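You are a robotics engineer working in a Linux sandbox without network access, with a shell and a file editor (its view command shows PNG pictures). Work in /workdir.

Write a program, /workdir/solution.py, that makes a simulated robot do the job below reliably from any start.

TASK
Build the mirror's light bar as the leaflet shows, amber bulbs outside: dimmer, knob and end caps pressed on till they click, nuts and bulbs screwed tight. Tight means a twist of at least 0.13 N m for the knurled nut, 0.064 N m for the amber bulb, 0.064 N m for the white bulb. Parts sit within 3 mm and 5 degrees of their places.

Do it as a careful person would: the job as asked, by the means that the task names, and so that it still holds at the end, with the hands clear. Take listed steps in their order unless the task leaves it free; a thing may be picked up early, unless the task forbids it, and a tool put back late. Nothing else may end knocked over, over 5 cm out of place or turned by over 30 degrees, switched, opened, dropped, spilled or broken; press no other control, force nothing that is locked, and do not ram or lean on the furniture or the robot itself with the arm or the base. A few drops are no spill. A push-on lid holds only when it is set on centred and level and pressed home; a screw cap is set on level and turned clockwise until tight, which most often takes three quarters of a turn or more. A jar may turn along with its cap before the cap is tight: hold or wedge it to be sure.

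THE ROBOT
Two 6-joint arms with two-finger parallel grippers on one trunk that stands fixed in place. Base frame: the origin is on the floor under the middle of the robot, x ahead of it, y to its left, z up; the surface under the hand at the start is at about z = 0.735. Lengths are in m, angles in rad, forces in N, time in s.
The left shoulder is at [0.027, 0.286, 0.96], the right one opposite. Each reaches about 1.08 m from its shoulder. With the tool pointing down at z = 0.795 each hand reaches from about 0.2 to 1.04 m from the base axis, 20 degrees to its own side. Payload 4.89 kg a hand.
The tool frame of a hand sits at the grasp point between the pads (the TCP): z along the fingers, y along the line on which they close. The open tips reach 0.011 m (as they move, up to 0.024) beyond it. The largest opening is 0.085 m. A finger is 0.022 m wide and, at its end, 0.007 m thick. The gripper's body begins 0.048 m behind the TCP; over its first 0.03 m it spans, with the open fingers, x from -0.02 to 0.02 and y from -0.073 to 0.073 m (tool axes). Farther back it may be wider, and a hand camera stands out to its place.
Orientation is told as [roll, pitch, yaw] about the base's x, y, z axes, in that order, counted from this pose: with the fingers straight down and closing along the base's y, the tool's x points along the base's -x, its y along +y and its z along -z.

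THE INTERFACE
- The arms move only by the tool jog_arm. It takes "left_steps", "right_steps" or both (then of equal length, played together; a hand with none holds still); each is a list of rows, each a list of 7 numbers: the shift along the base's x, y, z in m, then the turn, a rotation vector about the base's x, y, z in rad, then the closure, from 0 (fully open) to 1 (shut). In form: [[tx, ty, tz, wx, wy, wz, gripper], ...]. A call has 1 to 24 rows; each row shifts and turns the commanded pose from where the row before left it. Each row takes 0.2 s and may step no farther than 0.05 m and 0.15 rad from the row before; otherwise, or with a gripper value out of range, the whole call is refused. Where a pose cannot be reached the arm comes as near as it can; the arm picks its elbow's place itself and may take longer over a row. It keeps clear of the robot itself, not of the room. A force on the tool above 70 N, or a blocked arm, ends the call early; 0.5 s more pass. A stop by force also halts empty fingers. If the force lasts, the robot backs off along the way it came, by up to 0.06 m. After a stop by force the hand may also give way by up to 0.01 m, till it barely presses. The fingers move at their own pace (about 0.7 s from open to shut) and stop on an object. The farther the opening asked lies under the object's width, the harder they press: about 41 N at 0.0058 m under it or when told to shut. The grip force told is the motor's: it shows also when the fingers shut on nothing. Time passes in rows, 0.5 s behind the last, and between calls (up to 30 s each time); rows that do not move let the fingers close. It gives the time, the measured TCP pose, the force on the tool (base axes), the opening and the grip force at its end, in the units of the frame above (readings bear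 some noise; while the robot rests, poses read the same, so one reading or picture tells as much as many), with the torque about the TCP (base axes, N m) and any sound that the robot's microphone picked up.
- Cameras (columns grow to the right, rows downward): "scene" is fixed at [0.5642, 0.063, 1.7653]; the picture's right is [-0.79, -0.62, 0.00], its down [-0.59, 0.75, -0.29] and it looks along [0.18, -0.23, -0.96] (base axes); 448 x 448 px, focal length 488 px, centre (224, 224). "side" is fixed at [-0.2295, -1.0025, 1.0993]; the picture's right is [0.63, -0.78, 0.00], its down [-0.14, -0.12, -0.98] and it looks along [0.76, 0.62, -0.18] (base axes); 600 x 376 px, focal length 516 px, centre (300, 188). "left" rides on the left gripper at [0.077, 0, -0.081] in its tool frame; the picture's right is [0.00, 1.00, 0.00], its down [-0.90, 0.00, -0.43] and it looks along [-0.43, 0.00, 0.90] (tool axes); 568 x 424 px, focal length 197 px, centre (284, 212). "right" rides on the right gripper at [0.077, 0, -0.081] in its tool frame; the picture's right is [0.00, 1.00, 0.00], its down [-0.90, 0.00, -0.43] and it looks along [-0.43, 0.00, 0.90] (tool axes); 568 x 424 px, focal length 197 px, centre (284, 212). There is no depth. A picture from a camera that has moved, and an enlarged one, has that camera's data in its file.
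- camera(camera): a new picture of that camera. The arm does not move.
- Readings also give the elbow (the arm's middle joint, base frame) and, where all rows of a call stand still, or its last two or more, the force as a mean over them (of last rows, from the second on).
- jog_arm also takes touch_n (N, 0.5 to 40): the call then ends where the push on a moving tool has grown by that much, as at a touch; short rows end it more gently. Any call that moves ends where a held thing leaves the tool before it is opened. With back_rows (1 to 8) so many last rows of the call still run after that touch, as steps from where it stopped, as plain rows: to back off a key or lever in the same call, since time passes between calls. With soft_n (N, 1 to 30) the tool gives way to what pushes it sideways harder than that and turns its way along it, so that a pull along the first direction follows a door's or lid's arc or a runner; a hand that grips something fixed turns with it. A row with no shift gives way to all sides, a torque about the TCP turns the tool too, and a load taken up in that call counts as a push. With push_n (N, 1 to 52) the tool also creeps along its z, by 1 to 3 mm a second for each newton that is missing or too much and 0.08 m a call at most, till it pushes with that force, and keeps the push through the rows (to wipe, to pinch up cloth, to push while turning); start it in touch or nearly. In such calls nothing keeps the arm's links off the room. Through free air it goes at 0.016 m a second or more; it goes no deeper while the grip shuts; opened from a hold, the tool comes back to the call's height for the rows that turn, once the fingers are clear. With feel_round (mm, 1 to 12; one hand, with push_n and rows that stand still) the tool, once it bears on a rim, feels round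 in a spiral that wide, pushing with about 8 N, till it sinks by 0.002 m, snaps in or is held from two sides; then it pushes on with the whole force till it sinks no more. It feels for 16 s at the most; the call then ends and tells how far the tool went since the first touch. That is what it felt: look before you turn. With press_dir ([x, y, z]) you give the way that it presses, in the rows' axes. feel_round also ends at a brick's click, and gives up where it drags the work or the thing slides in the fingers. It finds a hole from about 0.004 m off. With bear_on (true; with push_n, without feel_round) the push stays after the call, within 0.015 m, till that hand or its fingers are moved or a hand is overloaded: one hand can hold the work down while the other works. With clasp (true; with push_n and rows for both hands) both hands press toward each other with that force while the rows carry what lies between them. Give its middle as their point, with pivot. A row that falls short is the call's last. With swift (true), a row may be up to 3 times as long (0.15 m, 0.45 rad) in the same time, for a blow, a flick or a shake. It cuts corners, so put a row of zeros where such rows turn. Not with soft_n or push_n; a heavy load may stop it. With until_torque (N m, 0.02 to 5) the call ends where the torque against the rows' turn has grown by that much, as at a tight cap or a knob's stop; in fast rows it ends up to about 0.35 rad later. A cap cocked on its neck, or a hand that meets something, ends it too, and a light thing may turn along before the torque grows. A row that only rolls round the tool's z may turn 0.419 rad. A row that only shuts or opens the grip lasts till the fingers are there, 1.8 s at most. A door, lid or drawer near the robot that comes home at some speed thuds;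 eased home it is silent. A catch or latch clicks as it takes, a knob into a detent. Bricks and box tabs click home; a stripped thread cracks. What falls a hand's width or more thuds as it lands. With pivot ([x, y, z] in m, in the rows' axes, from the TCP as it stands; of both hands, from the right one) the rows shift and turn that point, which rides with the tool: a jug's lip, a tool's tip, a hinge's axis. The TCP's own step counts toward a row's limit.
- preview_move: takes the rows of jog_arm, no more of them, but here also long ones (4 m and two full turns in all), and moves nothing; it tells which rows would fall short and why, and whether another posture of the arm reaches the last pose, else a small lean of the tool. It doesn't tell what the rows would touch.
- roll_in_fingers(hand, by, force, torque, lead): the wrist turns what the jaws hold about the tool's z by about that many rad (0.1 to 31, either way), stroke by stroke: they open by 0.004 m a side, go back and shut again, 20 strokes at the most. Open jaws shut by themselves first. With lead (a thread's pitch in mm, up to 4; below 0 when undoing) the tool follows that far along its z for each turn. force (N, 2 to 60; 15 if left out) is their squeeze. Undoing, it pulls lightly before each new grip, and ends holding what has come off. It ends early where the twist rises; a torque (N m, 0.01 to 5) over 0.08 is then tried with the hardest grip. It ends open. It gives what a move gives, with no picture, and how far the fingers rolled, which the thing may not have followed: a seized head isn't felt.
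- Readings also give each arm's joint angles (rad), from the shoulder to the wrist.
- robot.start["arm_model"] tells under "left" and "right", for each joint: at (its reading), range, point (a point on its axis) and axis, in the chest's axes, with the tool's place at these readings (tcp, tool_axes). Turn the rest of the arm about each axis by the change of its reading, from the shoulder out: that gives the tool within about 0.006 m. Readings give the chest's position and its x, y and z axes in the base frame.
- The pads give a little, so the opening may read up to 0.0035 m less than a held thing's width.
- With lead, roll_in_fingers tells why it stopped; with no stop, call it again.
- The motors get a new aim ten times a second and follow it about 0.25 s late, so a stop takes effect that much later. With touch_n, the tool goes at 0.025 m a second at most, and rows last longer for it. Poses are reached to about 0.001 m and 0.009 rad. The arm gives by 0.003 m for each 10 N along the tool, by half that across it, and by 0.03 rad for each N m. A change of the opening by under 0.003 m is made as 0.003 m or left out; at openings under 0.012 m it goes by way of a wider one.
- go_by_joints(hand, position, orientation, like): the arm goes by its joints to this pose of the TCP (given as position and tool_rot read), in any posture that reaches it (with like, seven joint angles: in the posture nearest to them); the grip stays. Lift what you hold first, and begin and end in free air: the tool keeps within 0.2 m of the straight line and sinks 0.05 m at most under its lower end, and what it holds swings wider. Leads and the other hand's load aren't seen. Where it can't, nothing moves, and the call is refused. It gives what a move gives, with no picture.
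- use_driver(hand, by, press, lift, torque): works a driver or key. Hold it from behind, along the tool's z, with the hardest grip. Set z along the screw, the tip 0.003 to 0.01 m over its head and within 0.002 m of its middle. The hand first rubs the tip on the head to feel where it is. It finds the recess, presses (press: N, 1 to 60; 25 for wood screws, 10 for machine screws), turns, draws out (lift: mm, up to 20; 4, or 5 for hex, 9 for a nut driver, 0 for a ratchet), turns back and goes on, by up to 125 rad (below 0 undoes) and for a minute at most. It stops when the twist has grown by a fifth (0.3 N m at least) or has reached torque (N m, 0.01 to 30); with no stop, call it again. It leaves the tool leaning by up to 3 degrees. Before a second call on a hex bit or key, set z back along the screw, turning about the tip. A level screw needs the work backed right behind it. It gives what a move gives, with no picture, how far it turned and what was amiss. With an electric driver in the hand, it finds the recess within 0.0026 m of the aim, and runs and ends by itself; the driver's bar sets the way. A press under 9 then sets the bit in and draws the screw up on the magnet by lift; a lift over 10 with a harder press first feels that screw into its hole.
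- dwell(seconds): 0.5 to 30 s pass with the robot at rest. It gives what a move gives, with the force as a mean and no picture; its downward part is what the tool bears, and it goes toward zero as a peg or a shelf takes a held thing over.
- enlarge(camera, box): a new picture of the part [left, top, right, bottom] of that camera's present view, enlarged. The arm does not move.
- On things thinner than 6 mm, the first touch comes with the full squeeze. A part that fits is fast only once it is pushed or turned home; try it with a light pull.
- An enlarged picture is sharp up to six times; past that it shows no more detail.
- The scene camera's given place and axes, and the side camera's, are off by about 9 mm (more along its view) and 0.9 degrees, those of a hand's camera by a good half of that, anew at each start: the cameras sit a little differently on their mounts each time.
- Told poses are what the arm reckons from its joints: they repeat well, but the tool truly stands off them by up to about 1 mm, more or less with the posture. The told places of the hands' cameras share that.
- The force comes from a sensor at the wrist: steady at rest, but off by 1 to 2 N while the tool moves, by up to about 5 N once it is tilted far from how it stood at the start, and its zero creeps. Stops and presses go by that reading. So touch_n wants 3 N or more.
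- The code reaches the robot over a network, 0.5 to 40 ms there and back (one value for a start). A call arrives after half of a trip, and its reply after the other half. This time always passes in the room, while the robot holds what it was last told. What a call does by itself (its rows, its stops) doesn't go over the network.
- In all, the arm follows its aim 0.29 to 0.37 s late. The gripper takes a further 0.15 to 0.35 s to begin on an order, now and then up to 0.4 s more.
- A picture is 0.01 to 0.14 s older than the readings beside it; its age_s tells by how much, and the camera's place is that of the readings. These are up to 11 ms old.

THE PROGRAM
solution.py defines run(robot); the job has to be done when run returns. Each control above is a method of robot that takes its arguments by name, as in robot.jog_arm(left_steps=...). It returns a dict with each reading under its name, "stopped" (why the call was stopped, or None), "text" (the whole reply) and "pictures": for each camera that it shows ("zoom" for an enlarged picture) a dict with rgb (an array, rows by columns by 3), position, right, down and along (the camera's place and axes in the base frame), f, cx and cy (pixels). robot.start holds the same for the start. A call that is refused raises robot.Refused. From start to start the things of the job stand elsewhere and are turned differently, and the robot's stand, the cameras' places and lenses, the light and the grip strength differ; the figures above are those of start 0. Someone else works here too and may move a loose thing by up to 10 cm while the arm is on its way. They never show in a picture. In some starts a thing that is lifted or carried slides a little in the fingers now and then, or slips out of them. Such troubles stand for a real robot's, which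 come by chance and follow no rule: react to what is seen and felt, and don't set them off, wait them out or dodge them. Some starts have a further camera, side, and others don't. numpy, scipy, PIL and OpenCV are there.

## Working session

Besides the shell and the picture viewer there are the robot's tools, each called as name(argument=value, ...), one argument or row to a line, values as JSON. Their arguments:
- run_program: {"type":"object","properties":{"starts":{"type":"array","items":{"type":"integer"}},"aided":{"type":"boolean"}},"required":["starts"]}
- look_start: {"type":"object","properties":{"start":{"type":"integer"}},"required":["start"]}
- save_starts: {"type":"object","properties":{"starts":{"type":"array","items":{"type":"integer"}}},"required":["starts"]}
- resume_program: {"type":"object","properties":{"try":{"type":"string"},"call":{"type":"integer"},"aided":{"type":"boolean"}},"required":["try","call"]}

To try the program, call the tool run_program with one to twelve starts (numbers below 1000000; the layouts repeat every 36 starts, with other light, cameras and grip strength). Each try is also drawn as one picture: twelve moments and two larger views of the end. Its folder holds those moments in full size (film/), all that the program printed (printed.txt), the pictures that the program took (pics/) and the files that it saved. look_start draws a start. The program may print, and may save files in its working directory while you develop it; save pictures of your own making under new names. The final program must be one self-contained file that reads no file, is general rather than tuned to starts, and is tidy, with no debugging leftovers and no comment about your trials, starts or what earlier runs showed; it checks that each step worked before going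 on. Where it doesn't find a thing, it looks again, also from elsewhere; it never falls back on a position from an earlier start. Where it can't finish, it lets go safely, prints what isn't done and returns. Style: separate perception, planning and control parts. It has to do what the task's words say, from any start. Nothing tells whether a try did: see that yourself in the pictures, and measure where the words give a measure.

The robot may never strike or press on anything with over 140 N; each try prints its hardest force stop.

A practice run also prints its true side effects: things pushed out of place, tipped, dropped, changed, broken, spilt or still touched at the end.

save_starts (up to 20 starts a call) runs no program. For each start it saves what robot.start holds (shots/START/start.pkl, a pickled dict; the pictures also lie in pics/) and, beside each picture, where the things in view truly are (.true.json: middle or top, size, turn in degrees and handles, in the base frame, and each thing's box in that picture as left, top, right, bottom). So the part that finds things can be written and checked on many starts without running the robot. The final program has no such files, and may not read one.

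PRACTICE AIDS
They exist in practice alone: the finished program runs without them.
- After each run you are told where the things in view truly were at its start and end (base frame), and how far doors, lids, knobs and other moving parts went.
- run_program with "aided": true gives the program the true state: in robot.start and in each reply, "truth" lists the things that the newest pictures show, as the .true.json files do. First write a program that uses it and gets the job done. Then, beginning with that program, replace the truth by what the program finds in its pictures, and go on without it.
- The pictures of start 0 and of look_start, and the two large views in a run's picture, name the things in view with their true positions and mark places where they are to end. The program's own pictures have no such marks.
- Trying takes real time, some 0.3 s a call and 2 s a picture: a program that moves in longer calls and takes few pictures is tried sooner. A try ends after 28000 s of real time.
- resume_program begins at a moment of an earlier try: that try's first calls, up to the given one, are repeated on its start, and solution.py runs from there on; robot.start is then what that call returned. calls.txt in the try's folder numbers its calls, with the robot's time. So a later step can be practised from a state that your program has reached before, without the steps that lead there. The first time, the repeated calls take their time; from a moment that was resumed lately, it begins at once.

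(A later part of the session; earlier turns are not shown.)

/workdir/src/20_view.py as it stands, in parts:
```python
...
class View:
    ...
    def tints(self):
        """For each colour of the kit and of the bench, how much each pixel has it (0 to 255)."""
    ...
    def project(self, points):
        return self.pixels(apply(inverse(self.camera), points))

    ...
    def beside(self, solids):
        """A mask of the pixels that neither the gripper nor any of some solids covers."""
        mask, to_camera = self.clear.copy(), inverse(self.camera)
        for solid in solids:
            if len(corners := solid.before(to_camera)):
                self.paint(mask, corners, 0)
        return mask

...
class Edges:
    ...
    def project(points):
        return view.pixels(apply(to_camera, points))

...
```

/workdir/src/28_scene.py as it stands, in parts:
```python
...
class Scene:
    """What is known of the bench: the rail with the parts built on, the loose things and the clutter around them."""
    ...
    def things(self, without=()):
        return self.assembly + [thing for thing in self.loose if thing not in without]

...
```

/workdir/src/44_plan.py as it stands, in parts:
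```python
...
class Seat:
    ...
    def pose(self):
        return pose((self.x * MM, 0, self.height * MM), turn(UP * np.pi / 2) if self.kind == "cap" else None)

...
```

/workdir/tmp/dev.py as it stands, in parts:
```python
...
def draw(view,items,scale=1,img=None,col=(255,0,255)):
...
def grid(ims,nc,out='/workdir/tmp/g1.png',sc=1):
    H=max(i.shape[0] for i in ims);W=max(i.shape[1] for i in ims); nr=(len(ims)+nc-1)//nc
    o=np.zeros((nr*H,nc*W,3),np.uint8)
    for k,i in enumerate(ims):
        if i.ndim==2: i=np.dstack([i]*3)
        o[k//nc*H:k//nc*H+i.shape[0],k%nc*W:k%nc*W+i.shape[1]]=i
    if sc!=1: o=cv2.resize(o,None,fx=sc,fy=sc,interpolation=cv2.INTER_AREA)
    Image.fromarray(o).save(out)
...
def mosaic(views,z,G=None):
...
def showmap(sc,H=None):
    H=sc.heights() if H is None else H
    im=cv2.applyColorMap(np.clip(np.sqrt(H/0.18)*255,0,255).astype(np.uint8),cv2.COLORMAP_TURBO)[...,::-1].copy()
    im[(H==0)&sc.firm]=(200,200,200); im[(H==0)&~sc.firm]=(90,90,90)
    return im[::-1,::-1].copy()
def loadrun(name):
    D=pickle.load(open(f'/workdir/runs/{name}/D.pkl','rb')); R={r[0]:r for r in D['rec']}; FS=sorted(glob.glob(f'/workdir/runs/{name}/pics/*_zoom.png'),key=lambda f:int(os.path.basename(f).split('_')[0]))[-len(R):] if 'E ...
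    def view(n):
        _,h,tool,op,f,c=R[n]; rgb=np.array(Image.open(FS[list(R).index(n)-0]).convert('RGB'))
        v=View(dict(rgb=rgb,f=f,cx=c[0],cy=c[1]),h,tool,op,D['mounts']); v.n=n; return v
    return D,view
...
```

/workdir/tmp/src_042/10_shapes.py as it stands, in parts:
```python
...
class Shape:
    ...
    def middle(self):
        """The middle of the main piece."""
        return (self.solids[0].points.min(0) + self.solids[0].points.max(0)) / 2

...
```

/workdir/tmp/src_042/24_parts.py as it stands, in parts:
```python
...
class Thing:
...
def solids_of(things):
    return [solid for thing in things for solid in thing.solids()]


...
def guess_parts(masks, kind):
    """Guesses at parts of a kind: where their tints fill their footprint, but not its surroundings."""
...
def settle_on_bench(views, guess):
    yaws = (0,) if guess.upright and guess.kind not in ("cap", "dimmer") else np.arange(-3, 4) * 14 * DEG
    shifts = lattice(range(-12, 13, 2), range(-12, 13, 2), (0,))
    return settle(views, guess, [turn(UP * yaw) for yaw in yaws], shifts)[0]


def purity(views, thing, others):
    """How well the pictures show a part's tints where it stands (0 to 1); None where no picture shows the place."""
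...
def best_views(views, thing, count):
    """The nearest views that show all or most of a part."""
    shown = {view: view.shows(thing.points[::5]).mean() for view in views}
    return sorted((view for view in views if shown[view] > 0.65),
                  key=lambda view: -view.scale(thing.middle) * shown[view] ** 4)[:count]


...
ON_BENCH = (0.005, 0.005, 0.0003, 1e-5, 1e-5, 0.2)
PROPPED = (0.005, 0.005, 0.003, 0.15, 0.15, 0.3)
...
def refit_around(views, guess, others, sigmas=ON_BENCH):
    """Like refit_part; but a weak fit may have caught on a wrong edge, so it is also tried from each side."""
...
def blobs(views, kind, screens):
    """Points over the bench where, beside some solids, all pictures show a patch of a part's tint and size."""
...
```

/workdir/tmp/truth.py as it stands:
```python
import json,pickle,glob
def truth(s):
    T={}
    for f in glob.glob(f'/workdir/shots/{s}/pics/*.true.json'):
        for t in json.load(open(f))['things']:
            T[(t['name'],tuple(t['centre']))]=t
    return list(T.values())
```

```bash
cd /workdir && grep -E "SURVEY|STRAY" runs/053_start76/log.txt | cut -c1-300; cat tmp/dev.py | head -70; ls runs/053_start76/pics | grep png | head -24 | tr '\n' ' '; python3 - <<'E'
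from PIL import Image
import glob
fs=sorted(glob.glob('/workdir/runs/053_start76/pics/*_zoom.png'))[:10]
ims=[Image.open(f).convert('RGB') for f in fs]; print(ims[0].size)
w,h=ims[0].size
sel=[ims[k] for k in (5,6,8,9)]
o=Image.new('RGB',(w*2,h*2))
for k,i in enumerate(sel): o.paste(i,(k%2*w,k//2*h))
o.thumbnail((1600,1600)); o.save('/workdir/tmp/g1.png')
E
```

```text
[40] SURVEY 93s [0.705, -0.2099] 90.0 19 19 cov:0.92 rac:0.82 sle:0.99 cap:0.97 kno:0.95 nut:0.93 sle:0.92 sle:0.84 dim:0.81 ros:0.79 cap:0.78 ros:0.77 ros:0.75 nut:0.73 ros:0.72 sle:0.69 amb:0.62 amb:0.62 whi:0.52 whi:0.41
[518]   STRAY white bulb ([1.199, -0.396, 0.8148], [0.66, 0.37, 0.65], 0.48)
[518] SURVEY 939s [0.7047, -0.2093] 89.2 2 2 rac:0.91 amb:0.60 whi:0.48
[565]   STRAY white bulb None
[565] SURVEY 1038s [0.7046, -0.2089] 89.2 2 1 rac:0.88 amb:0.58
[641]   STRAY white bulb None
[641] SURVEY 1233s [0.7045, -0.2088] 89.1 1 0 rac:0.90
import glob,json,pickle,sys,os
from PIL import Image
for _f in sorted(glob.glob('/workdir/src/[0-8]*.py')): exec(compile(open(_f).read(),_f,'exec'))
np.set_printoptions(precision=4,suppress=True,linewidth=170)
TOOL_DOWN=np.diag([-1.,1,-1])
def toolof(st,h): return pose(st[h+'_position'],Rotation.from_euler('xyz',st[h+'_tool_rot']).as_matrix()@TOOL_DOWN)
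def loadpic(f):
    p=json.load(open(f[:-4]+'.json')); p['rgb']=np.array(Image.open(f).convert('RGB')); return p
def camtool(p): return pose(p['position'],Rotation.from_matrix(np.array([p['right'],p['down'],p['along']]).T).as_matrix())@inverse(CAMERA_ON_TOOL)
def draw(view,items,scale=1,img=None,col=(255,0,255)):
    im=cv2.resize(view.rgb,None,fx=scale,fy=scale,interpolation=cv2.INTER_CUBIC) if img is None else img
    for shape,T in items:
        tc=inverse(view.camera)@T
        P,n,t=visible_outline(view,shape,tc,[])
        for q in view.pixels(apply(tc,P)):
            q=np.round((q+0.5)*scale-0.5).astype(int)
            if 0<=q[0]<im.shape[1] and 0<=q[1]<im.shape[0]: im[q[1],q[0]]=col
    return im
def grid(ims,nc,out='/workdir/tmp/g1.png',sc=1):
    H=max(i.shape[0] for i in ims);W=max(i.shape[1] for i in ims); nr=(len(ims)+nc-1)//nc
    o=np.zeros((nr*H,nc*W,3),np.uint8)
    for k,i in enumerate(ims):
        if i.ndim==2: i=np.dstack([i]*3)
        o[k//nc*H:k//nc*H+i.shape[0],k%nc*W:k%nc*W+i.shape[1]]=i
    if sc!=1: o=cv2.resize(o,None,fx=sc,fy=sc,interpolation=cv2.INTER_AREA)
    Image.fromarray(o).save(out)
sys.path.insert(0,'/workdir/tmp')
from truth import truth
import time
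def load(s,run='020'):
    D=pickle.load(open(f'/workdir/runs/{run}_start{s}/D.pkl','rb'))
    return [View(p,h,tool,op,D['mounts']) for t,h,tool,op,p in D['views']],D['rail']
SET=(0,5,9,10,12,15,16,21,26,32,33,34)
def mosaic(views,z,G=None):
    G=G or BENCH
    st=[]
    for v in views:
        px=G.pixels(v,TABLE+z); im=v.sample(v.smooth,px); m=v.sample(v.clear,px,nearest=True)>0
        im[~m]=np.nan; st.append(im)
    import warnings
    with warnings.catch_warnings():
        warnings.simplefilter('ignore'); return np.nan_to_num(np.nanmedian(st,0)).astype(np.uint8)
def load2(s):
    views,_=load(s); m,k=pickle.load(open('/workdir/tmp/cal.pkl','rb'))[s]; views[0].mounts.update(m)
    return views,[Thing(*a) for a in k]
NAMES={'dimmer':'dimmer module','cap':'end cap','nut':'knurled nut','knob':'dimmer knob','sleeve':'lamp sleeve','rosette':'brass rosette','cover':'steel cover'}
WANT=['dimmer']+['nut','cap','amber bulb','white bulb']*2+['knob']+['rosette','sleeve']*4
def load3(s):
    views,known=load2(s); F=pickle.load(open('/workdir/tmp/found.pkl','rb'))[s]
    sc=Scene(); sc.rail=known[0].pose; sc.loose=known[1:]+[Thing(*a) for a in F]
    return views,sc
def showmap(sc,H=None):
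    H=sc.heights() if H is None else H
    im=cv2.applyColorMap(np.clip(np.sqrt(H/0.18)*255,0,255).astype(np.uint8),cv2.COLORMAP_TURBO)[...,::-1].copy()
    im[(H==0)&sc.firm]=(200,200,200); im[(H==0)&~sc.firm]=(90,90,90)
    return im[::-1,::-1].copy()
def loadrun(name):
    D=pickle.load(open(f'/workdir/runs/{name}/D.pkl','rb')); R={r[0]:r for r in D['rec']}; FS=sorted(glob.glob(f'/workdir/runs/{name}/pics/*_zoom.png'),key=lambda f:int(os.path.basename(f).split('_')[0]))[-len(R):] if 'END' in open(f'/workdir/runs/{name}/log.txt').read()[-30:] else None
    def view(n):
        _,h,tool,op,f,c=R[n]; rgb=np.array(Image.open(FS[list(R).index(n)-0]).convert('RGB'))
        v=View(dict(rgb=rgb,f=f,cx=c[0],cy=c[1]),h,tool,op,D['mounts']); v.n=n; return v
    return D,view
def overlay(D,v):
    im=v.rgb.copy()
    for e in D['ev']:
        if e[1]!=v.n: continue
        if e[0]=='rail':
            sc=Scene(); sc.rail=e[2]; sc.built=[Thing(*a) for a in e[3]]; im=draw(v,[(sc.rail_shape,sc.rail)],img=im)
        if e[0]=='held': im=draw(v,[(SHAPES[e[2]],v.tool@e[3])],img=im,col=(0,255,0))
        if e[0]=='part': im=draw(v,[(SHAPES[e[2]],e[4])],img=im,col=(0,255,255))
000_left.png 000_right.png 000_scene.png 000_side.png 004_zoom.png 006_zoom.png 008_zoom.png 011_zoom.png 013_zoom.png 018_zoom.png 020_zoom.png 022_zoom.png 025_zoom.png 027_zoom.png 030_zoom.png 032_zoom.png 035_zoom.png 037_zoom.png 042_zoom.png 045_zoom.png 047_zoom.png 050_zoom.png 054_zoom.png 062_zoom.png (568, 424)
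```

View /workdir/tmp/g1.png

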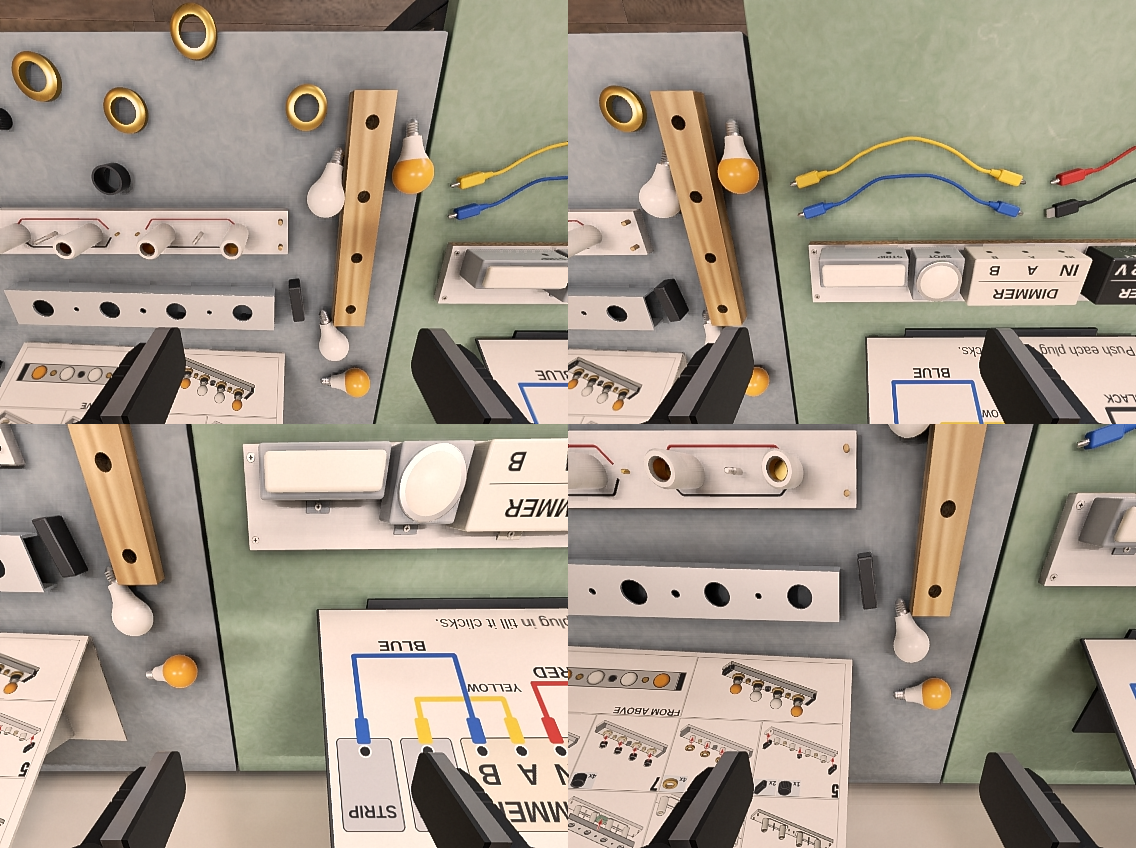

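```bash
cd /workdir && cat src/24_parts.py
```

```text
@dataclass(eq=False)
class Thing:
    kind: str
    pose: np.ndarray
    merit: float = 1.0  # how well the pictures agree with it
    evidence: float = 0.0  # how strongly they speak against its being the other way up

    @property
    def shape(self):
        return SHAPES[self.kind]

    @property
    def middle(self):
        return apply(self.pose, self.shape.middle)

    @property
    def points(self):
        return apply(self.pose, self.shape.points)

    @property
    def samples(self):
        """A few points all around it."""
        return self.points[::max(len(self.points) // 30, 1)]

    @property
    def upright(self):
        return self.pose[2, 2] > 0.9

    @property
    def propped(self):
        """Whether it rests on something else than the bare bench alone."""
        rests = [resting(self.kind, roll)[2, 2] for roll, _, _ in RESTS.get(self.kind, [(0, 0, 0)])]
        return self.points[:, 2].min() > TABLE + 0.004 or np.abs(np.abs(rests) - abs(self.pose[2, 2])).min() > 0.1

    def solids(self, tone=None):
        return self.shape.at(self.pose, tone)

    def overlaps(self, other):
        """Whether one of the two has its middle, or much of its main piece, within the other's main piece."""
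        def inside(a, b):
            points = apply(inverse(b.pose) @ a.pose, (a.shape.solids[0].points + a.shape.middle) / 2)
            planes = b.shape.solids[0].planes
            return np.mean(np.all(points @ planes[:, :3].T + planes[:, 3] < 0, 1)) > 0.15
        return inside(self, other) or inside(other, self)


def solids_of(things):
    return [solid for thing in things for solid in thing.solids()]


def lattice(xs, ys, zs):
    return np.array(list(itertools.product(xs, ys, zs))) * MM


def bulb_marks(tint):
    return [(tint, lathe([(14, 4), (8, 12)], count=10), 1), ("white", lathe([(5, -20), (4, -32)], count=6), 0.6)]


# Points within each kind of part, with the tint that pictures show there and its weight; below 0: they don't show it.
MARKS = {
    "cover": [("bare", lattice(np.linspace(-180, 180, 19), (-20, 20), (20,)), -1)],
    "rack": [("wood", lattice(np.linspace(-144, 144, 19), (-14, 14), (22,)), 1)],
    "dimmer": [("green", lattice((-17, -8, 0, 8, 17), (-9, 0, 9), (4, 9, 14)), 1)],
    "cap": [("black", lattice((-24, -12, 0, 12, 24), (-4, 4), (5, 14, 23)), 1)],
    "nut": [("brass", lathe([(5, 4), (5, 10)], count=8), 1)],
    "knob": [("black", lathe([(8, 4), (8, 12)], count=8), 1)],
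    "sleeve": [("black", lathe([(14.5, 7), (14.5, 15)], count=12), 1)],
    "rosette": [("brass", circle(18.8, 6, count=20), 1), ("brass", circle(4, 5, count=6), -0.7)],
    "amber bulb": bulb_marks("amber"),
    "white bulb": bulb_marks("white"),
}


def resting(kind, roll):
    """A part's pose on the bench, with its middle over the origin, when it is rolled about its own x axis."""
    axes, shape = turn(EX * roll), SHAPES[kind]
    return pose(np.r_[-(axes @ shape.middle)[:2], -(shape.points @ axes.T)[:, 2].min()], axes)


# How each kind may rest on the bench: the roll, the number of headings to try over a full turn, and how likely it is.
RESTS = {
    "dimmer": [(90 * DEG, 24, 1.0), (0, 24, 0.95)],
    "cap": [(90 * DEG, 24, 1.0), (0, 24, 1.0)],
    "nut": [(0, 1, 1.0), (90 * DEG, 12, 0.85)],
    "knob": [(0, 1, 1.0), (90 * DEG, 12, 0.85)],
    "sleeve": [(0, 1, 1.0), (90 * DEG, 24, 0.9)],
    "rosette": [(0, 1, 1.0), (180 * DEG, 1, 0.95)],
    "amber bulb": [(90 * DEG - BULB_LEAN, 24, 1.0)],
    "white bulb": [(90 * DEG - BULB_LEAN, 24, 1.0)],
}


def tint_map(masks, tint, height):
    """Where all of some views show a tint in their masked pixels, on a level plane over the bench."""
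    lack, count = np.zeros((2, *BENCH.shape), np.float32)
    for view, mask in masks.items():
        pixels = BENCH.pixels(view, TABLE + height)
        seen = view.sample(mask, pixels, nearest=True)
        lack += (1 - view.tint(tint, pixels)) ** 2 * seen
        count += seen
    return (1 - np.sqrt(lack / np.maximum(count, 1))) * (count > 0)


def cap_pairs(views):
    """Guesses at the rail's pose from two black patches as far apart as its end caps."""
    black = tint_map({view: view.clear for view in views}, "black", COVER_TOP * MM)
    patches = correlate(black, BENCH.annulus(0, 29)) - correlate(black, BENCH.annulus(32, 38))
    spots = [BENCH.xy[cell] for cell in BENCH.peaks(patches * WITHIN_REACH, 0.15, 0.02, 30)]
    return [flat((a + b) / 2, heading((b - a) * np.sign(b[1] - a[1]))) for a, b in itertools.combinations(spots, 2)
            if abs(np.linalg.norm(b - a) - np.ptp(CAP_PLACES) * MM) < 0.02]


def stencil(points):
    """A filter that takes the mean over some places around a cell."""
    cells = np.round(points[:, :2] / BENCH.cell).astype(int)
    reach = np.abs(cells).max()
    kernel = np.zeros((2 * reach + 1,) * 2, np.float32)
    np.add.at(kernel, tuple((cells + reach).T), 1 / len(cells))
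    return kernel


def guess_parts(masks, kind):
    """Guesses at parts of a kind: where their tints fill their footprint, but not its surroundings."""
    guesses = []
    for roll, headings, likely in RESTS[kind]:
        rest = resting(kind, roll)
        height = apply(rest, SHAPES[kind].middle)[2]
        maps = {tint: tint_map(masks, tint, height) for tint in {mark[0] for mark in MARKS[kind]}}
        rim, outward = silhouette(apply(rest, SHAPES[kind].solids[0].points), lambda points: points[:, :2], 0.004)
        marks = [(tint, apply(rest, points), weight) for tint, points, weight in MARKS[kind]]
        marks.append((marks[0][0], rim + 0.007 * np.c_[outward, 0 * rim[:, 0]], -sum(max(m[2], 0) for m in marks)))
        best, yaws = np.zeros((2, *BENCH.shape), np.float32)
        for yaw in np.arange(headings) * 2 * np.pi / headings:
            score = sum(weight * correlate(maps[tint], stencil(points @ turn(UP * yaw).T))
                        for tint, points, weight in marks)
            yaws[score > best] = yaw
            best = np.maximum(best, score)
        for cell in BENCH.peaks(best * WITHIN_REACH, 0.15, 0.012, 40):
            for reverse in (0, np.pi) if kind == "dimmer" and roll else (0,):
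                guesses.append(Thing(kind, flat(BENCH.xy[cell], yaws[cell] + reverse) @ rest, likely))
    return guesses


def settle(views, guess, turns, shifts):
    """For each turn of a guess about its middle, the shift where its outline has the most contrast; the best first."""
    about, views, scored = pose(guess.middle), best_views(views, guess, 4), []
    for axes in turns:
        place, score = about @ pose(axes=axes) @ inverse(about) @ guess.pose, np.zeros(len(shifts))
        for view in views:
            points, normals, tones = visible_outline(view, guess.shape, inverse(view.camera) @ place, [])
            if len(points):
                pixels = view.project(apply(place, points)[:, None] + shifts)
                step = normals[:, None] * max(0.002 * view.scale(guess.middle), 2)
                score += np.clip(view.ink(pixels - step, tones) - view.ink(pixels + step, tones), 0, 0.3).mean(0)
        scored.append((score.max(), shifted(place, shifts[score.argmax()])))
    return [Thing(guess.kind, place) for _, place in sorted(scored, key=lambda pair: -pair[0])]


def settle_on_bench(views, guess):
    yaws = (0,) if guess.upright and guess.kind not in ("cap", "dimmer") else np.arange(-3, 4) * 14 * DEG
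    shifts = lattice(range(-12, 13, 2), range(-12, 13, 2), (0,))
    return settle(views, guess, [turn(UP * yaw) for yaw in yaws], shifts)[0]


def purity(views, thing, others):
    """How well the pictures show a part's tints where it stands (0 to 1); None where no picture shows the place."""
    shares = []
    for view in views:
        hiding, eye = view.around(thing.points, others), view.camera[:3, 3]
        share, facing = 1.0, unit(eye - thing.middle) @ thing.pose[:3, 2]
        second_hidden = abs(facing) < 0.5 if thing.kind == "rosette" else thing.upright  # its hole, or a bulb's neck
        for tint, points, weight in MARKS[thing.kind][:1 if second_hidden else 2]:
            points = apply(thing.pose, points)
            seen = view.shows(points)
            for solid in hiding:
                seen &= solid.entry(eye, points, 0.001) > 0.97
            if seen.mean() < 0.5:
                break
            alike = (tint, "glare") if tint == "brass" and weight > 0 else (tint,)  # brass may mirror a lamp
            found = np.max([view.tint(name, view.project(points[seen])) for name in alike], 0).mean()
            share *= 1 - abs(weight) * (1 - found if weight > 0 else found)
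        else:
            shares.append(share)
    return float(np.median(shares)) if shares else None


def best_views(views, thing, count):
    """The nearest views that show all or most of a part."""
    shown = {view: view.shows(thing.points[::5]).mean() for view in views}
    return sorted((view for view in views if shown[view] > 0.65),
                  key=lambda view: -view.scale(thing.middle) * shown[view] ** 4)[:count]


# How far a part may be from a guess (shifts, then turns) when it rests on the bench, and when something props it up.
ON_BENCH = (0.005, 0.005, 0.0003, 1e-5, 1e-5, 0.2)
PROPPED = (0.005, 0.005, 0.003, 0.15, 0.15, 0.3)


def refit_part(views, guess, others, sigmas=ON_BENCH):
    """A part fitted to the pictures from a guess; its merit tells how well edges and tints agree with it."""
    views = best_views(views, guess, 6)
    if not views:
        return replace(guess, merit=0.0)
    place, fit = fit_on_bench(views, guess.shape, guess.pose, (4, 3, 2, 1.5), sigmas, others)
    pure = purity(views, Thing(guess.kind, place), others) or 0
    return replace(guess, pose=place, merit=fit.support * np.sqrt(pure) * (1 - 0.25 / len(views) ** 2))


def refit_around(views, guess, others, sigmas=ON_BENCH):
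    """Like refit_part; but a weak fit may have caught on a wrong edge, so it is also tried from each side."""
    best = refit_part(views, guess, others, sigmas)
    for distance in (3, 7):
        if 0.2 < best.merit < 0.65:
            shifts = circle(distance, 0, count=4) @ turn(UP * heading(best.pose[:, 0])).T
            tries = [refit_part(views, replace(best, pose=shifted(best.pose, shift)), others, sigmas)
                     for shift in shifts]
            best = max([best] + tries, key=lambda thing: thing.merit + 0.05 * (thing is best))
    return best


# Black parts that only their holes tell top from bottom: the holes' places, and the half spans of the faces, in mm.
HOLED_FACES = {"cap": ((-17, 17), (25, 5)), "knob": ((0,), (7, 7))}


def hole_evidence(view, thing, others):
    """Above 0 if the picture shows holes in a part's bottom face, below 0 if it shows that face plain."""
    places, (long, short) = HOLED_FACES[thing.kind]
    face = apply(thing.pose, lattice(range(-long, long + 1, 2), range(-short, short + 1, 2), (0,)))
    eye = view.camera[:3, 3]
    facing = unit(eye - face.mean(0)) @ -thing.pose[:3, 2]
    hidden = any((solid.entry(eye, face, 0.001) < 0.99).any() for solid in view.around(face, others))
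    if facing < 0.25 or hidden or not view.shows(face).all():
        return 0.0
    light, shifts = view.smooth.mean(2), lattice(range(-3, 4), range(-3, 4), (0,))[:, None]

    def ring(radius, x):
        return view.sample(light, view.project(apply(thing.pose, circle(radius, 0, x, count=16) + shifts)))

    ratios = [ring(1.5, x).mean(1) / np.maximum(np.percentile(ring(6, x), 30, axis=1), 1) for x in places]
    return (1 - 2 * ramp(np.mean(ratios, 0).min(), 0.65, 0.95)) * ramp(facing * view.scale(thing.middle), 200, 700)


def dome_evidence(view, thing):
    """Above 0 if the picture shows a rosette's top face domed, below 0 if it shows that face evenly shaded and flat."""
    facing = unit(view.camera[:3, 3] - thing.middle) @ thing.pose[:3, 2]
    if facing < 0.6 or not view.shows(thing.samples).all():
        return 0.0
    light = np.log(view.smooth[..., :2].mean(2) + 10)
    rings = [view.sample(light, view.project(apply(thing.pose, circle(r, 9, count=24)))) for r in (17, 18.8, 20.6)]
    shading = np.percentile(np.ptp(rings, axis=0), 65)
    return (2 * ramp(shading, 0.05, 0.15) - 1) * ramp(facing * view.scale(thing.middle), 500, 1000)


def right_way_up(views, thing, others):
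    """A part, turned over if all pictures so far speak for that."""
    over = replace(thing, pose=thing.pose @ pose(2 * thing.shape.middle, turn(EX * np.pi)))
    evidence = thing.evidence
    if thing.kind in HOLED_FACES:
        evidence += sum(hole_evidence(view, thing, others) - hole_evidence(view, over, others) for view in views)
    elif thing.kind == "rosette":
        evidence += sum(dome_evidence(view, thing) - dome_evidence(view, over) for view in views)
    return replace(over, evidence=-evidence) if evidence < -0.1 else replace(thing, evidence=evidence)


def refit_nearby(view, thing, others):
    """A known part in a new picture. If it fits poorly where it was, it may have been nudged or have rolled."""
    if thing.kind == "cover":
        place, fit = fit_on_bench([view], thing.shape, thing.pose, (5, 3, 2, 1.2), others=others)
        return Thing(thing.kind, place, (fit.support - 0.1) * (fit.count > 40))
    best = refit_around([view], thing, others)
    if best.merit < 0.5 and best_views([view], thing, 1):
        moved = refit_around([view], replace(thing, pose=settle_on_bench([view], thing).pose), others)
        best = moved if moved.merit > max(best.merit + 0.12, 0.4) else best
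    return right_way_up([view], best, others)


def find_long_part(views, kind, others):
    """The cover or the rack among other solids, or None."""
    guesses, fitted = [], []
    for guess, view in long_part_guesses(views, kind):
        if len(guesses) < 10 and all(gap(guess, other) > 0.02 for other in guesses):
            if (purity([view], Thing(kind, guess), others) or 0) > 0.5:
                guesses.append(guess)
    for guess in guesses:
        place, fit = fit_on_bench(views, SHAPES[kind], guess, (6, 3, 2, 1.5), others=others)
        if fit.support > 0.35:
            fitted.append(Thing(kind, place, fit.support * (purity(views, Thing(kind, place), others) or 0) ** 2))
    return max(fitted, key=lambda thing: thing.merit, default=None)


def at_work_place(thing, known):
    """Whether a thing lies near enough to the rail to belong to this job, and not to the benches next door."""
    return all(abs(thing.middle[1] - rail.middle[1]) < 0.55 for rail in known if rail.kind == "rail")


def find_parts(views, wanted, known):
    """The best matches to the wanted parts (a list of kinds) that stand apart from the known things."""
    others = solids_of(known)
    masks = {view: view.beside(others) for view in views}
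    guesses = [guess for kind in set(wanted) for guess in guess_parts(masks, kind)]
    guesses += [Thing(kind, rack.pose @ pose((x * MM, 0, RACK_TOP * MM + 0.04)))
                for rack in known if rack.kind == "rack" for x in RACK_HOLES for kind in set(wanted) if "bulb" in kind]
    fitted = []
    for guess in (guess for guess in guesses if at_work_place(guess, known) and not any(map(guess.overlaps, known))):
        if (purity(best_views(views, guess, 6), guess, others) or 0) > 0.2:
            settled = settle_on_bench(views, guess)
            for sigmas, likely in [(ON_BENCH, 1.0)] + [(PROPPED, 0.85)] * ("bulb" in guess.kind):
                fitted.append(refit_around(views, settled, others, sigmas))
                fitted[-1].merit *= likely * guess.merit
    found, wanted = [], list(wanted)
    for thing in sorted(fitted, key=lambda thing: -thing.merit):
        if thing.merit > 0.4 and thing.kind in wanted and not any(map(thing.overlaps, found + known)):
            found.append(right_way_up(views, thing, others))
            wanted.remove(thing.kind)
    return found


def blobs(views, kind, screens):
    """Points over the bench where, beside some solids, all pictures show a patch of a part's tint and size."""
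    masks, heights = {view: view.beside(screens) for view in views}, np.arange(8, 100, 6) * MM
    radius = np.ptp(SHAPES[kind].solids[0].points, axis=0).max() / 2 / MM
    patch, around = BENCH.annulus(0, radius), BENCH.annulus(radius + 4, radius + 10)
    maps = (tint_map(masks, MARKS[kind][0][0], height) for height in heights)
    scores = np.dstack([correlate(tints, patch) - correlate(tints, around) for tints in maps])
    cells = BENCH.peaks(scores.max(2) * WITHIN_REACH, 0.12, 0.02, 6)
    return [np.r_[BENCH.xy[cell], TABLE + heights[scores[cell].argmax()]] for cell in cells]


def find_stray(views, kind, known):
    """A part that has come to rest in any pose, on the bench or on the known things; or None."""
    alike = [thing for thing in known if thing.kind in MARKS and MARKS[thing.kind][0][0] == MARKS[kind][0][0]]
    others = solids_of(known)
    turns, shifts = Rotation.random(300, random_state=0).as_matrix(), lattice(*[range(-9, 10, 3)] * 3)
    fitted = []
    for point in blobs(views, kind, others) + blobs(views, kind, solids_of(alike)):
        guesses = settle(views, Thing(kind, pose(point - SHAPES[kind].middle)), turns, shifts)[:5]
        best = max((refit_part(views, guess, others, PROPPED) for guess in guesses), key=lambda thing: thing.merit)
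        fitted.append(refit_around(views, best, others, PROPPED))
    fitted = [thing for thing in fitted
              if thing.merit > 0.45 and at_work_place(thing, known) and not any(map(thing.overlaps, alike))]
    return right_way_up(views, max(fitted, key=lambda thing: thing.merit), others) if fitted else None


def fit_held(view, kind, held):
    """A held part's pose in the tool's frame, and its fit. It may slide along the pads, most of all downward."""
    shape, down, wobble = SHAPES[kind], -view.tool[2, :3], (0.01, 0.03, 0.01)
    pivot = pose(apply(held, shape.middle), turn(EY * np.arctan2(down[0], down[2])))
    if "bulb" in kind:  # it swivels on its globe, and in the hand's shade its white may look dark
        pivot[:3, 3], wobble = held[:3, 3], (0.05, 0.04, 0.05)
        shape = Shape([solid.moved(pose(), YELLOW if solid.tone == YELLOW else DARK_OR_PALE) for solid in shape.solids])
    fingers = [Solid(points).moved(inverse(held)) for points in gripper_pieces(view.opening)[:6]]
    to_camera = inverse(view.mounts[view.hand])

    def placed(x):
        return pivot @ nudge(x) @ inverse(pivot) @ held

    fit = fit_edges([Sighting(view, shape, lambda x: to_camera @ placed(x), fingers, in_hand=True)],
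                    (0.0008, 0.0005, 0.004, *wobble), np.array([3, 2, 1.2, 1]) * MM)
    return placed(fit.x), fit


def find_held(view, kind, held):
    """Like fit_held; but a bulb that fits poorly is also sought swivelled in any way that leaves its neck in sight."""
    first = fit_held(view, kind, held)
    if "bulb" not in kind or first[1].support > 0.7:
        return first
    swivels = [turn(turn(UP * yaw) @ EX * angle * DEG) for angle in (12, 24, 36, 50) for yaw in YAWS[::3]]
    others = [fit_held(view, kind, held @ pose(axes=axes)) for axes in swivels]
    sight = unit((held - view.mounts[view.hand])[:3, 3])
    return max([first] + [pair for pair in others if abs(pair[0][:3, 2] @ sight) < 0.75],
               key=lambda pair: pair[1].support * pair[1].count * (1.4 if pair is first else 1))


def find_on_axis(views, kind, place, top, others):
    """A part that stands at a place, or up to `top` above it; its merit is the share of its outline that shows."""
    fitted = []
    for height in np.arange(0, top + 0.002, 0.004):
        found, fit = fit_on_bench(views, SHAPES[kind], shifted(place, height * UP), (2.5, 1.5, 1.2),
                                  (0.001, 0.001, 0.001, 0.02, 0.02, 0.01), others)
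        fitted.append(Thing(kind, found, fit.support * (fit.count > 15) - 3 * height))
    return max(fitted, key=lambda thing: thing.merit)
```

```bash
cd /workdir && cat > tmp/a76.py <<'E'
exec(open('/workdir/tmp/dev.py').read())
import zlib
D,view=loadrun('053_start76')
ns=[r[0] for r in D['rec']]
def scene_at(n):
    st=D['states'][n]; sc=Scene(); sc.rail=st['rail']; sc.built=[Thing(*a) for a in st['built']]; sc.loose=[Thing(*a) for a in st['loose']]; sc.clutter,sc.firm=pickle.loads(zlib.decompress(st['maps'])); return sc
E
cat > tmp/a1.py <<'E'
exec(open('/workdir/tmp/a76.py').read())
print(sorted(D['states']))
sc=scene_at(438)
for t in sc.loose: print(t.kind,t.middle,t.pose[:3,2],t.merit,t.propped)
views=[view(n) for n in ns if 600<n<=641]
sc2=scene_at(600)
known=sc2.things()
wb=[t for t in sc.loose if t.kind=='white bulb'][0]
others=solids_of(known)
masks={v:v.beside(others) for v in views}
gs=guess_parts(masks,'white bulb')
for g in gs:
    if np.linalg.norm(g.middle-wb.middle)<0.06:
        print('guess',g.middle,g.pose[:3,2],any(map(g.overlaps,known)),purity(best_views(views,g,6),g,others))
        s=settle_on_bench(views,g)
        for sg in (ON_BENCH,PROPPED):
            r=refit_around(views,s,others,sg); print(r.middle,r.pose[:3,2],r.merit,purity(best_views(views,r,6),r,others),any(map(r.overlaps,known)))
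ims=[]
for v in best_views(views,wb,6):
    im=draw(v,[(wb.shape,wb.pose)],scale=4); c=(v.project(wb.middle[None])[0]*4).astype(int)
    im=np.pad(im,((220,220),(220,220),(0,0)))[c[1]:c[1]+440,c[0]:c[0]+440]; ims.append(im)
grid(ims,3)
E
python3 tmp/a1.py; sed -n 1,225p src/20_view.py | sed -n 1,130p
```

```text
[0, 53, 68, 94, 111, 136, 159, 184, 211, 225, 240, 264, 281, 298, 315, 332, 351, 370, 388, 406, 438, 471, 474, 521, 600]
rack [0.6946 0.0875 0.7482] [-0. -0.  1.] 0.8239355581127733 False
amber bulb [0.6323 0.142  0.7584] [0.9563 0.0758 0.2823] 0.6243992418931218 False
amber bulb [0.9598 0.1142 0.7583] [-0.2503  0.9261  0.2823] 0.6187261976439662 False
white bulb [ 1.2077 -0.2869  0.7584] [0.2126 0.9355 0.2823] 0.4128183195791946 False
guess [ 1.222  -0.292   0.7584] [ 0.6783 -0.6783  0.2823] False 0.9025490880012512
[ 1.212  -0.292   0.7583] [ 0.301  -0.9109  0.2823] 0.2945428148221452 0.9292156100273132 False
[ 1.2122 -0.2952  0.7572] [ 0.2774 -0.9172  0.286 ] 0.3487198601559782 0.932548999786377 False


# ======================================================================================================================
# PERCEPTION
# ======================================================================================================================

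CAMERA_ON_TOOL = pose((0.077, 0, -0.0817), Rotation.from_matrix(
    np.array([[0, 1, 0], [-0.9026, 0, -0.4305], [-0.4305, 0, 0.9026]]).T).as_matrix())


class View:
    """A picture of a hand's camera, with the hand's pose. `mounts` holds each camera's pose on its tool."""

    def __init__(self, picture, hand, tool, opening, mounts):
        self.rgb = np.ascontiguousarray(picture["rgb"])
        self.f = float(picture["f"])
        self.centre = np.array([picture["cx"], picture["cy"]], float) - 0.5
        self.hand, self.tool, self.opening, self.mounts = hand, tool, opening, mounts
        self.size = np.array(self.rgb.shape[1::-1])
        self.darkness = -(self.smooth.min(2) / 160) ** 1.25
        self.yellowness = self.smooth @ np.array([0.5, 0.5, -1], np.float32) / 120 + 0.7 * self.darkness
        self.masked_for, self.mask = None, None

    @property
    def smooth(self):
        return cv2.GaussianBlur(self.rgb.astype(np.float32), (0, 0), 0.8)

    @property
    def clear(self):
        """A mask of the pixels that the gripper surely leaves free."""
        mount = self.mounts[self.hand]
        if self.masked_for is not mount:
            margin = 0.006 if mount is CAMERA_ON_TOOL else 0.0012
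            self.masked_for, self.mask = mount, np.ones(self.rgb.shape[:2], np.uint8)
            for points in gripper_pieces(self.opening)[:7]:
                grown = (points[:, None] + margin * np.vstack([np.eye(3), -np.eye(3)])).reshape(-1, 3)
                self.paint(self.mask, apply(self.tool, grown), 0)
        return self.mask

    @cached_property
    def tints(self):
        """For each colour of the kit and of the bench, how much each pixel has it (0 to 255)."""
        r, g, b = self.smooth[::3, ::3].reshape(-1, 3).T
        greyish = (b > 0.99 * r) & (b > 0.96 * g) & (b < 1.45 * r) & (g > 75) & (g < 205)
        bench = np.median(np.c_[r, g, b][greyish], 0) if greyish.any() else np.array([135, 146, 154], np.float32)
        red, light, blue = np.moveaxis(np.log(self.smooth / bench + 0.03), 2, 0)
        warm, yellow = red - light, light - blue
        plain = ramp(np.abs(warm) + np.abs(yellow), 0.42, 0.26)
        shares = {"black": ramp(light, -0.2, -0.8) * plain,
                  "brass": ramp(yellow, 0.38, 0.52) * ramp(warm, 0.05, 0.15),
                  "amber": ramp(yellow, 0.55, 0.8) * ramp(warm, 0.12, 0.2) * ramp(light, -0.7, -0.4),
                  "wood": ramp(yellow, 0.2, 0.28) * ramp(warm, 0.1, 0.16),
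                  "green": ramp(warm, -0.2, -0.32) * ramp(yellow, 0.0, 0.1),
                  "white": ramp(light, 0.08, 0.26) * ramp(np.abs(warm - 0.06) + np.abs(yellow - 0.05), 0.22, 0.11),
                  "glare": ramp(light, 0.22, 0.36),
                  "tape": ramp(light, 0.1, 0.2) * ramp(warm, 0.2, 0.15) * ramp(np.abs(yellow - 0.45), 0.35, 0.25),
                  "bare": (ramp(light, -0.68, -0.55) * ramp(light + 2 * np.maximum(warm, -0.05), 0.36, 0.28)
                           * ramp(np.abs(warm + 0.03), 0.17, 0.12) * ramp(np.abs(yellow - 0.07), 0.22, 0.16))}
        return {name: np.round(255 * share).astype(np.uint8) for name, share in shares.items()}

    @property
    def camera(self):
        return self.tool @ self.mounts[self.hand]

    def pixels(self, in_camera):
        return self.centre + self.f * in_camera[..., :2] / np.maximum(in_camera[..., 2:], 0.005)

    def project(self, points):
        return self.pixels(apply(inverse(self.camera), points))

    def scale(self, point):
        """Pixels for each metre at a point."""
        return self.f / max(apply(inverse(self.camera), point)[2], 0.02)

    def sample(self, image, pixels, nearest=False):
        values = cv2.remap(image, np.atleast_2d(pixels[..., 0]).astype(np.float32),
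                           np.atleast_2d(pixels[..., 1]).astype(np.float32),
                           cv2.INTER_NEAREST if nearest else cv2.INTER_LINEAR, borderMode=cv2.BORDER_CONSTANT)
        return values if pixels.ndim > 2 else values[0]

    def tint(self, name, pixels):
        """How much some pixels have a tint (0 to 1)."""
        return self.sample(self.tints[name], pixels) / np.float32(255)

    def ink(self, pixels, tones):
        """Along each row of pixels, what is higher within a piece of that row's tone than around it."""
        darkness, yellowness = self.sample(self.darkness, pixels), self.sample(self.yellowness, pixels)
        return np.sign(tones)[:, None] * np.where(np.abs(tones)[:, None] == YELLOW, yellowness, darkness)

    def beside(self, solids):
        """A mask of the pixels that neither the gripper nor any of some solids covers."""
        mask, to_camera = self.clear.copy(), inverse(self.camera)
        for solid in solids:
            if len(corners := solid.before(to_camera)):
                self.paint(mask, corners, 0)
        return mask

    def shows(self, points):
        return self.sample(self.clear, self.project(points), nearest=True) > 0

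    def around(self, points, solids):
        """Those of some solids that overlap a set of points in the picture, or nearly do."""
        pixels, margin = self.project(points), 0.006 * self.scale(points[0])
        low, high = pixels.min(0) - margin, pixels.max(0) + margin
        spans = ((solid, self.project(solid.points)) for solid in solids)
        return [solid for solid, span in spans if np.all(span.max(0) > low) and np.all(span.min(0) < high)]

    def paint(self, image, points, value):
        """Fill the outline of a convex set of points."""
        hull = cv2.convexHull(np.clip(self.project(points), -2e4, 2e4).astype(np.float32))
        cv2.fillConvexPoly(image, np.round(hull * 16).astype(np.int32), value, shift=4)


@dataclass
class Edges:
    """Points of a shape's outline, with where the picture shows them."""
    points: np.ndarray
    normals: np.ndarray
    found: np.ndarray
    tried: int


def visible_outline(view, shape, to_camera, blockers):
    """Points, normals and tones of the outlines of a shape that nothing hides."""
    def project(points):
        return view.pixels(apply(to_camera, points))

    eye = inverse(to_camera)[:3, 3]
    rows = [np.zeros((0, 6))]
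    for piece in shape.solids + shape.bores:
```

View /workdir/tmp/g1.png

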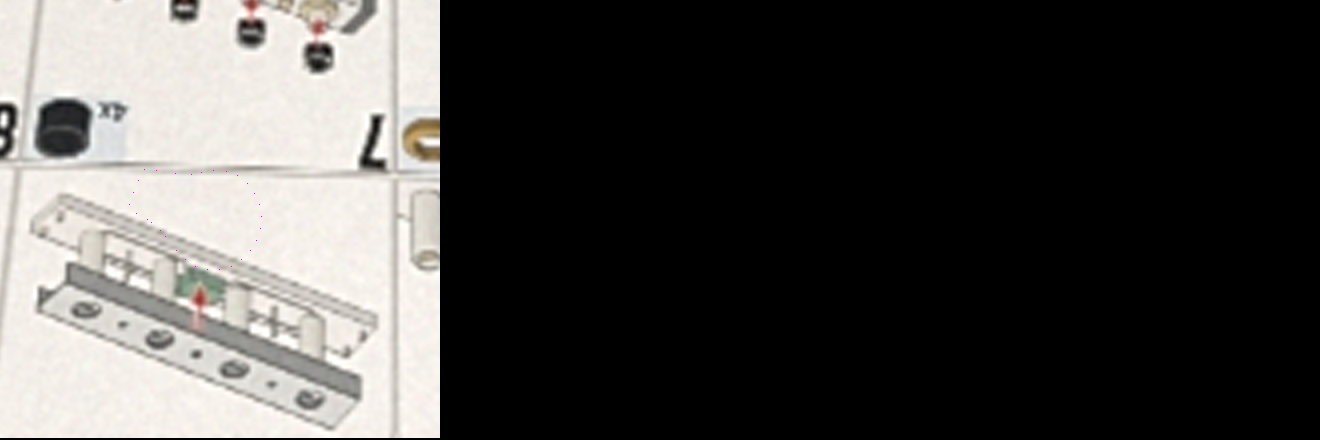

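```bash
cd /workdir && cat > tmp/a1.py <<'E'
exec(open('/workdir/tmp/a76.py').read())
for rng,stn in (((600,641),600),((0,40),53)):
  views=[view(n) for n in ns if rng[0]<n<=rng[1]]
  sc2=scene_at(stn)
  known=sc2.assembly+[t for t in sc2.loose if t.kind in('rack','cover')]
  others=solids_of(known)
  masks={v:v.beside(others) for v in views}
  gs=guess_parts(masks,'white bulb'); P=np.array([0.885,0.075,0.758]); best=None
  for g in gs:
    if np.linalg.norm(g.middle-P)<0.06:
        print('guess',g.middle,g.pose[:3,2],any(map(g.overlaps,known)),purity(best_views(views,g,6),g,others))
        s=settle_on_bench(views,g)
        for sg in (ON_BENCH,PROPPED):
            r=refit_around(views,s,others,sg); print(r.middle,r.pose[:3,2],r.merit,purity(best_views(views,r,6),r,others),any(map(r.overlaps,known)))
            if best is None or r.merit>best.merit: best=r
  print('blobs',np.array(blobs(views,'white bulb',others)))
  if stn==600:
    wb=best or Thing('white bulb',pose(P)); ims=[]
    for v in best_views(views,wb,6):
        im=draw(v,[(wb.shape,wb.pose)],scale=3); c=(v.project(wb.middle[None])[0]*3).astype(int)
        im=np.pad(im,((170,170),(170,170),(0,0)))[c[1]:c[1]+340,c[0]:c[0]+340]; 
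        t=cv2.resize(v.tints['white'],None,fx=3,fy=3); t=np.pad(t,((170,170),(170,170)))[c[1]:c[1]+340,c[0]:c[0]+340]
        ims+= [im,t]
    grid(ims,4)
E
python3 tmp/a1.py; grep -n "WITHIN_REACH\s*=" -B3 -A3 src/*.py; grep -n "def peaks" -A14 src/*.py
```

```text
blobs [[ 0.456  0.072  0.773]
 [ 0.412  0.11   0.743]
 [ 1.214 -0.284  0.767]
 [ 0.938 -0.876  0.833]
 [ 1.064 -0.2    0.803]
 [ 0.958 -0.742  0.809]]
blobs [[ 0.53   0.034  0.833]
 [ 1.234 -0.258  0.827]
 [ 0.94  -0.744  0.755]
 [ 1.012 -0.396  0.833]
 [ 0.516  0.128  0.761]
 [ 1.062 -0.202  0.803]]
src/22_find.py-42-
src/22_find.py-43-
src/22_find.py-44-BENCH = Grid((0.36, -0.9), (1.26, 0.6))
src/22_find.py:45:WITHIN_REACH = np.linalg.norm(BENCH.xy, axis=-1) < 1.3
src/22_find.py-46-
src/22_find.py-47-
src/22_find.py-48-def correlate(image, kernel):
src/22_find.py:37:    def peaks(self, score, least, apart, count):
src/22_find.py-38-        """Cells where a score has its highest local tops."""
src/22_find.py-39-        size = 2 * int(apart / self.cell) + 1
src/22_find.py-40-        cells = np.argwhere((score >= cv2.dilate(score, np.ones((size, size)))) & (score > least))
src/22_find.py-41-        return [tuple(c) for c in sorted(cells, key=lambda c: -score[tuple(c)])[:count]]
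src/22_find.py-42-
src/22_find.py-43-
src/22_find.py-44-BENCH = Grid((0.36, -0.9), (1.26, 0.6))
src/22_find.py-45-WITHIN_REACH = np.linalg.norm(BENCH.xy, axis=-1) < 1.3
src/22_find.py-46-
src/22_find.py-47-
src/22_find.py-48-def correlate(image, kernel):
src/22_find.py-49-    return cv2.filter2D(image, -1, kernel, borderType=cv2.BORDER_REPLICATE)
src/22_find.py-50-
src/22_find.py-51-
```

View /workdir/tmp/g1.png

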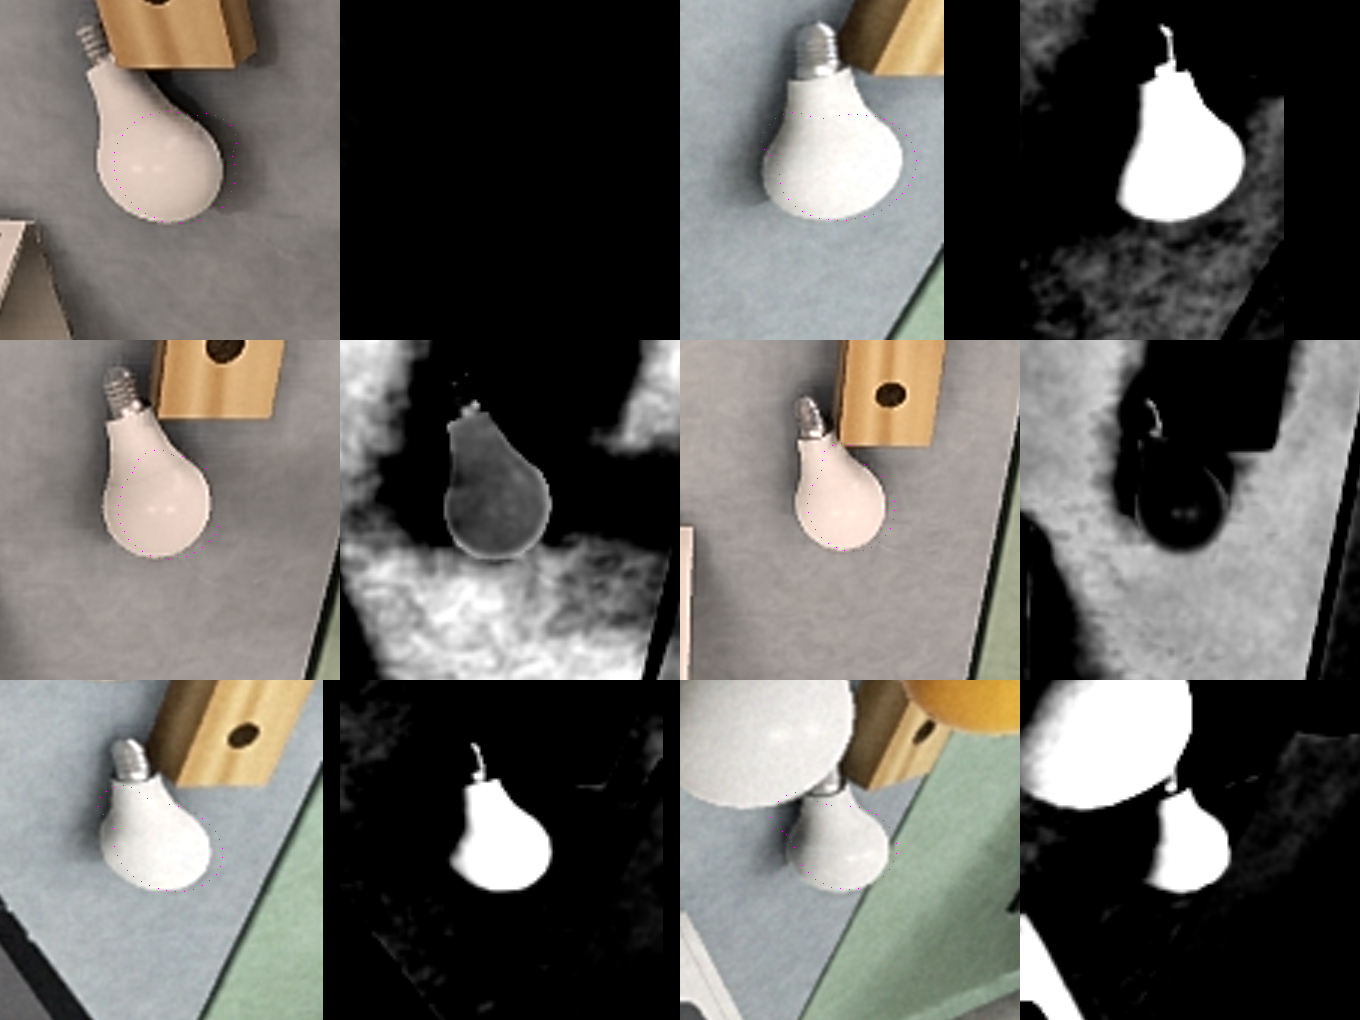

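```bash
cd /workdir && cat > tmp/a2.py <<'E'
exec(open('/workdir/tmp/a76.py').read())
ims=[]
for n in (471,521,600):
    sc=scene_at(n); im=showmap(sc); ims.append(im); print(im.shape, sc.clutter.max())
views=[view(n) for n in ns if n<=40]
ims.append(mosaic(views,0)[::-1,::-1])
grid(ims,2)
E
python3 tmp/a2.py; grep -E "^\[(474|521)\]" runs/053_start76/log.txt | cut -c1-500 | head -3; ls runs | sed 's/_start.*//' | uniq -c | tail -22 | tr '\n' ';'; du -sh runs
```

```text
(450, 750, 3) 0.18
(450, 750, 3) 0.18
(450, 750, 3) 0.18
[474]     l {} z 140.7 F [ 0.3 -0.2 -1.9] op 0.0575  the force on the tool passed its limit at 70 N (the readings are from after the stop) stops so far=1, the hardest at 70 N stopped in row 21 (left hand)=the force on the tool passed its limit at 70 N (the readings are from after the stop); the commanded pose is now the measured one
[474] SETBACK the left arm was stopped on its way: stopped in row 21 (left hand): the force on the tool passed its limit at 70 N (the readings are from after the stop); the commanded pose is now the measured one
[521]     l {} z 128.0 F [-0.3  0.1 -2.1] op 0.0584  the force on the tool passed its limit at 70 N (the readings are from after the stop) stops so far=2, the hardest at 70 N stopped in row 21 (left hand)=the force on the tool passed its limit at 70 N (the readings are from after the stop); the commanded pose is now the measured one
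      1 032;      6 033;      6 034;      6 035;      6 036;      1 037;      1 038;      6 039;      1 040;      1 041;      6 042;      6 043;      6 044;      6 045;      6 046;      6 047;      1 048;      3 049;      1 050;      6 051;      6 052;      1 053;6.1G	runs
```

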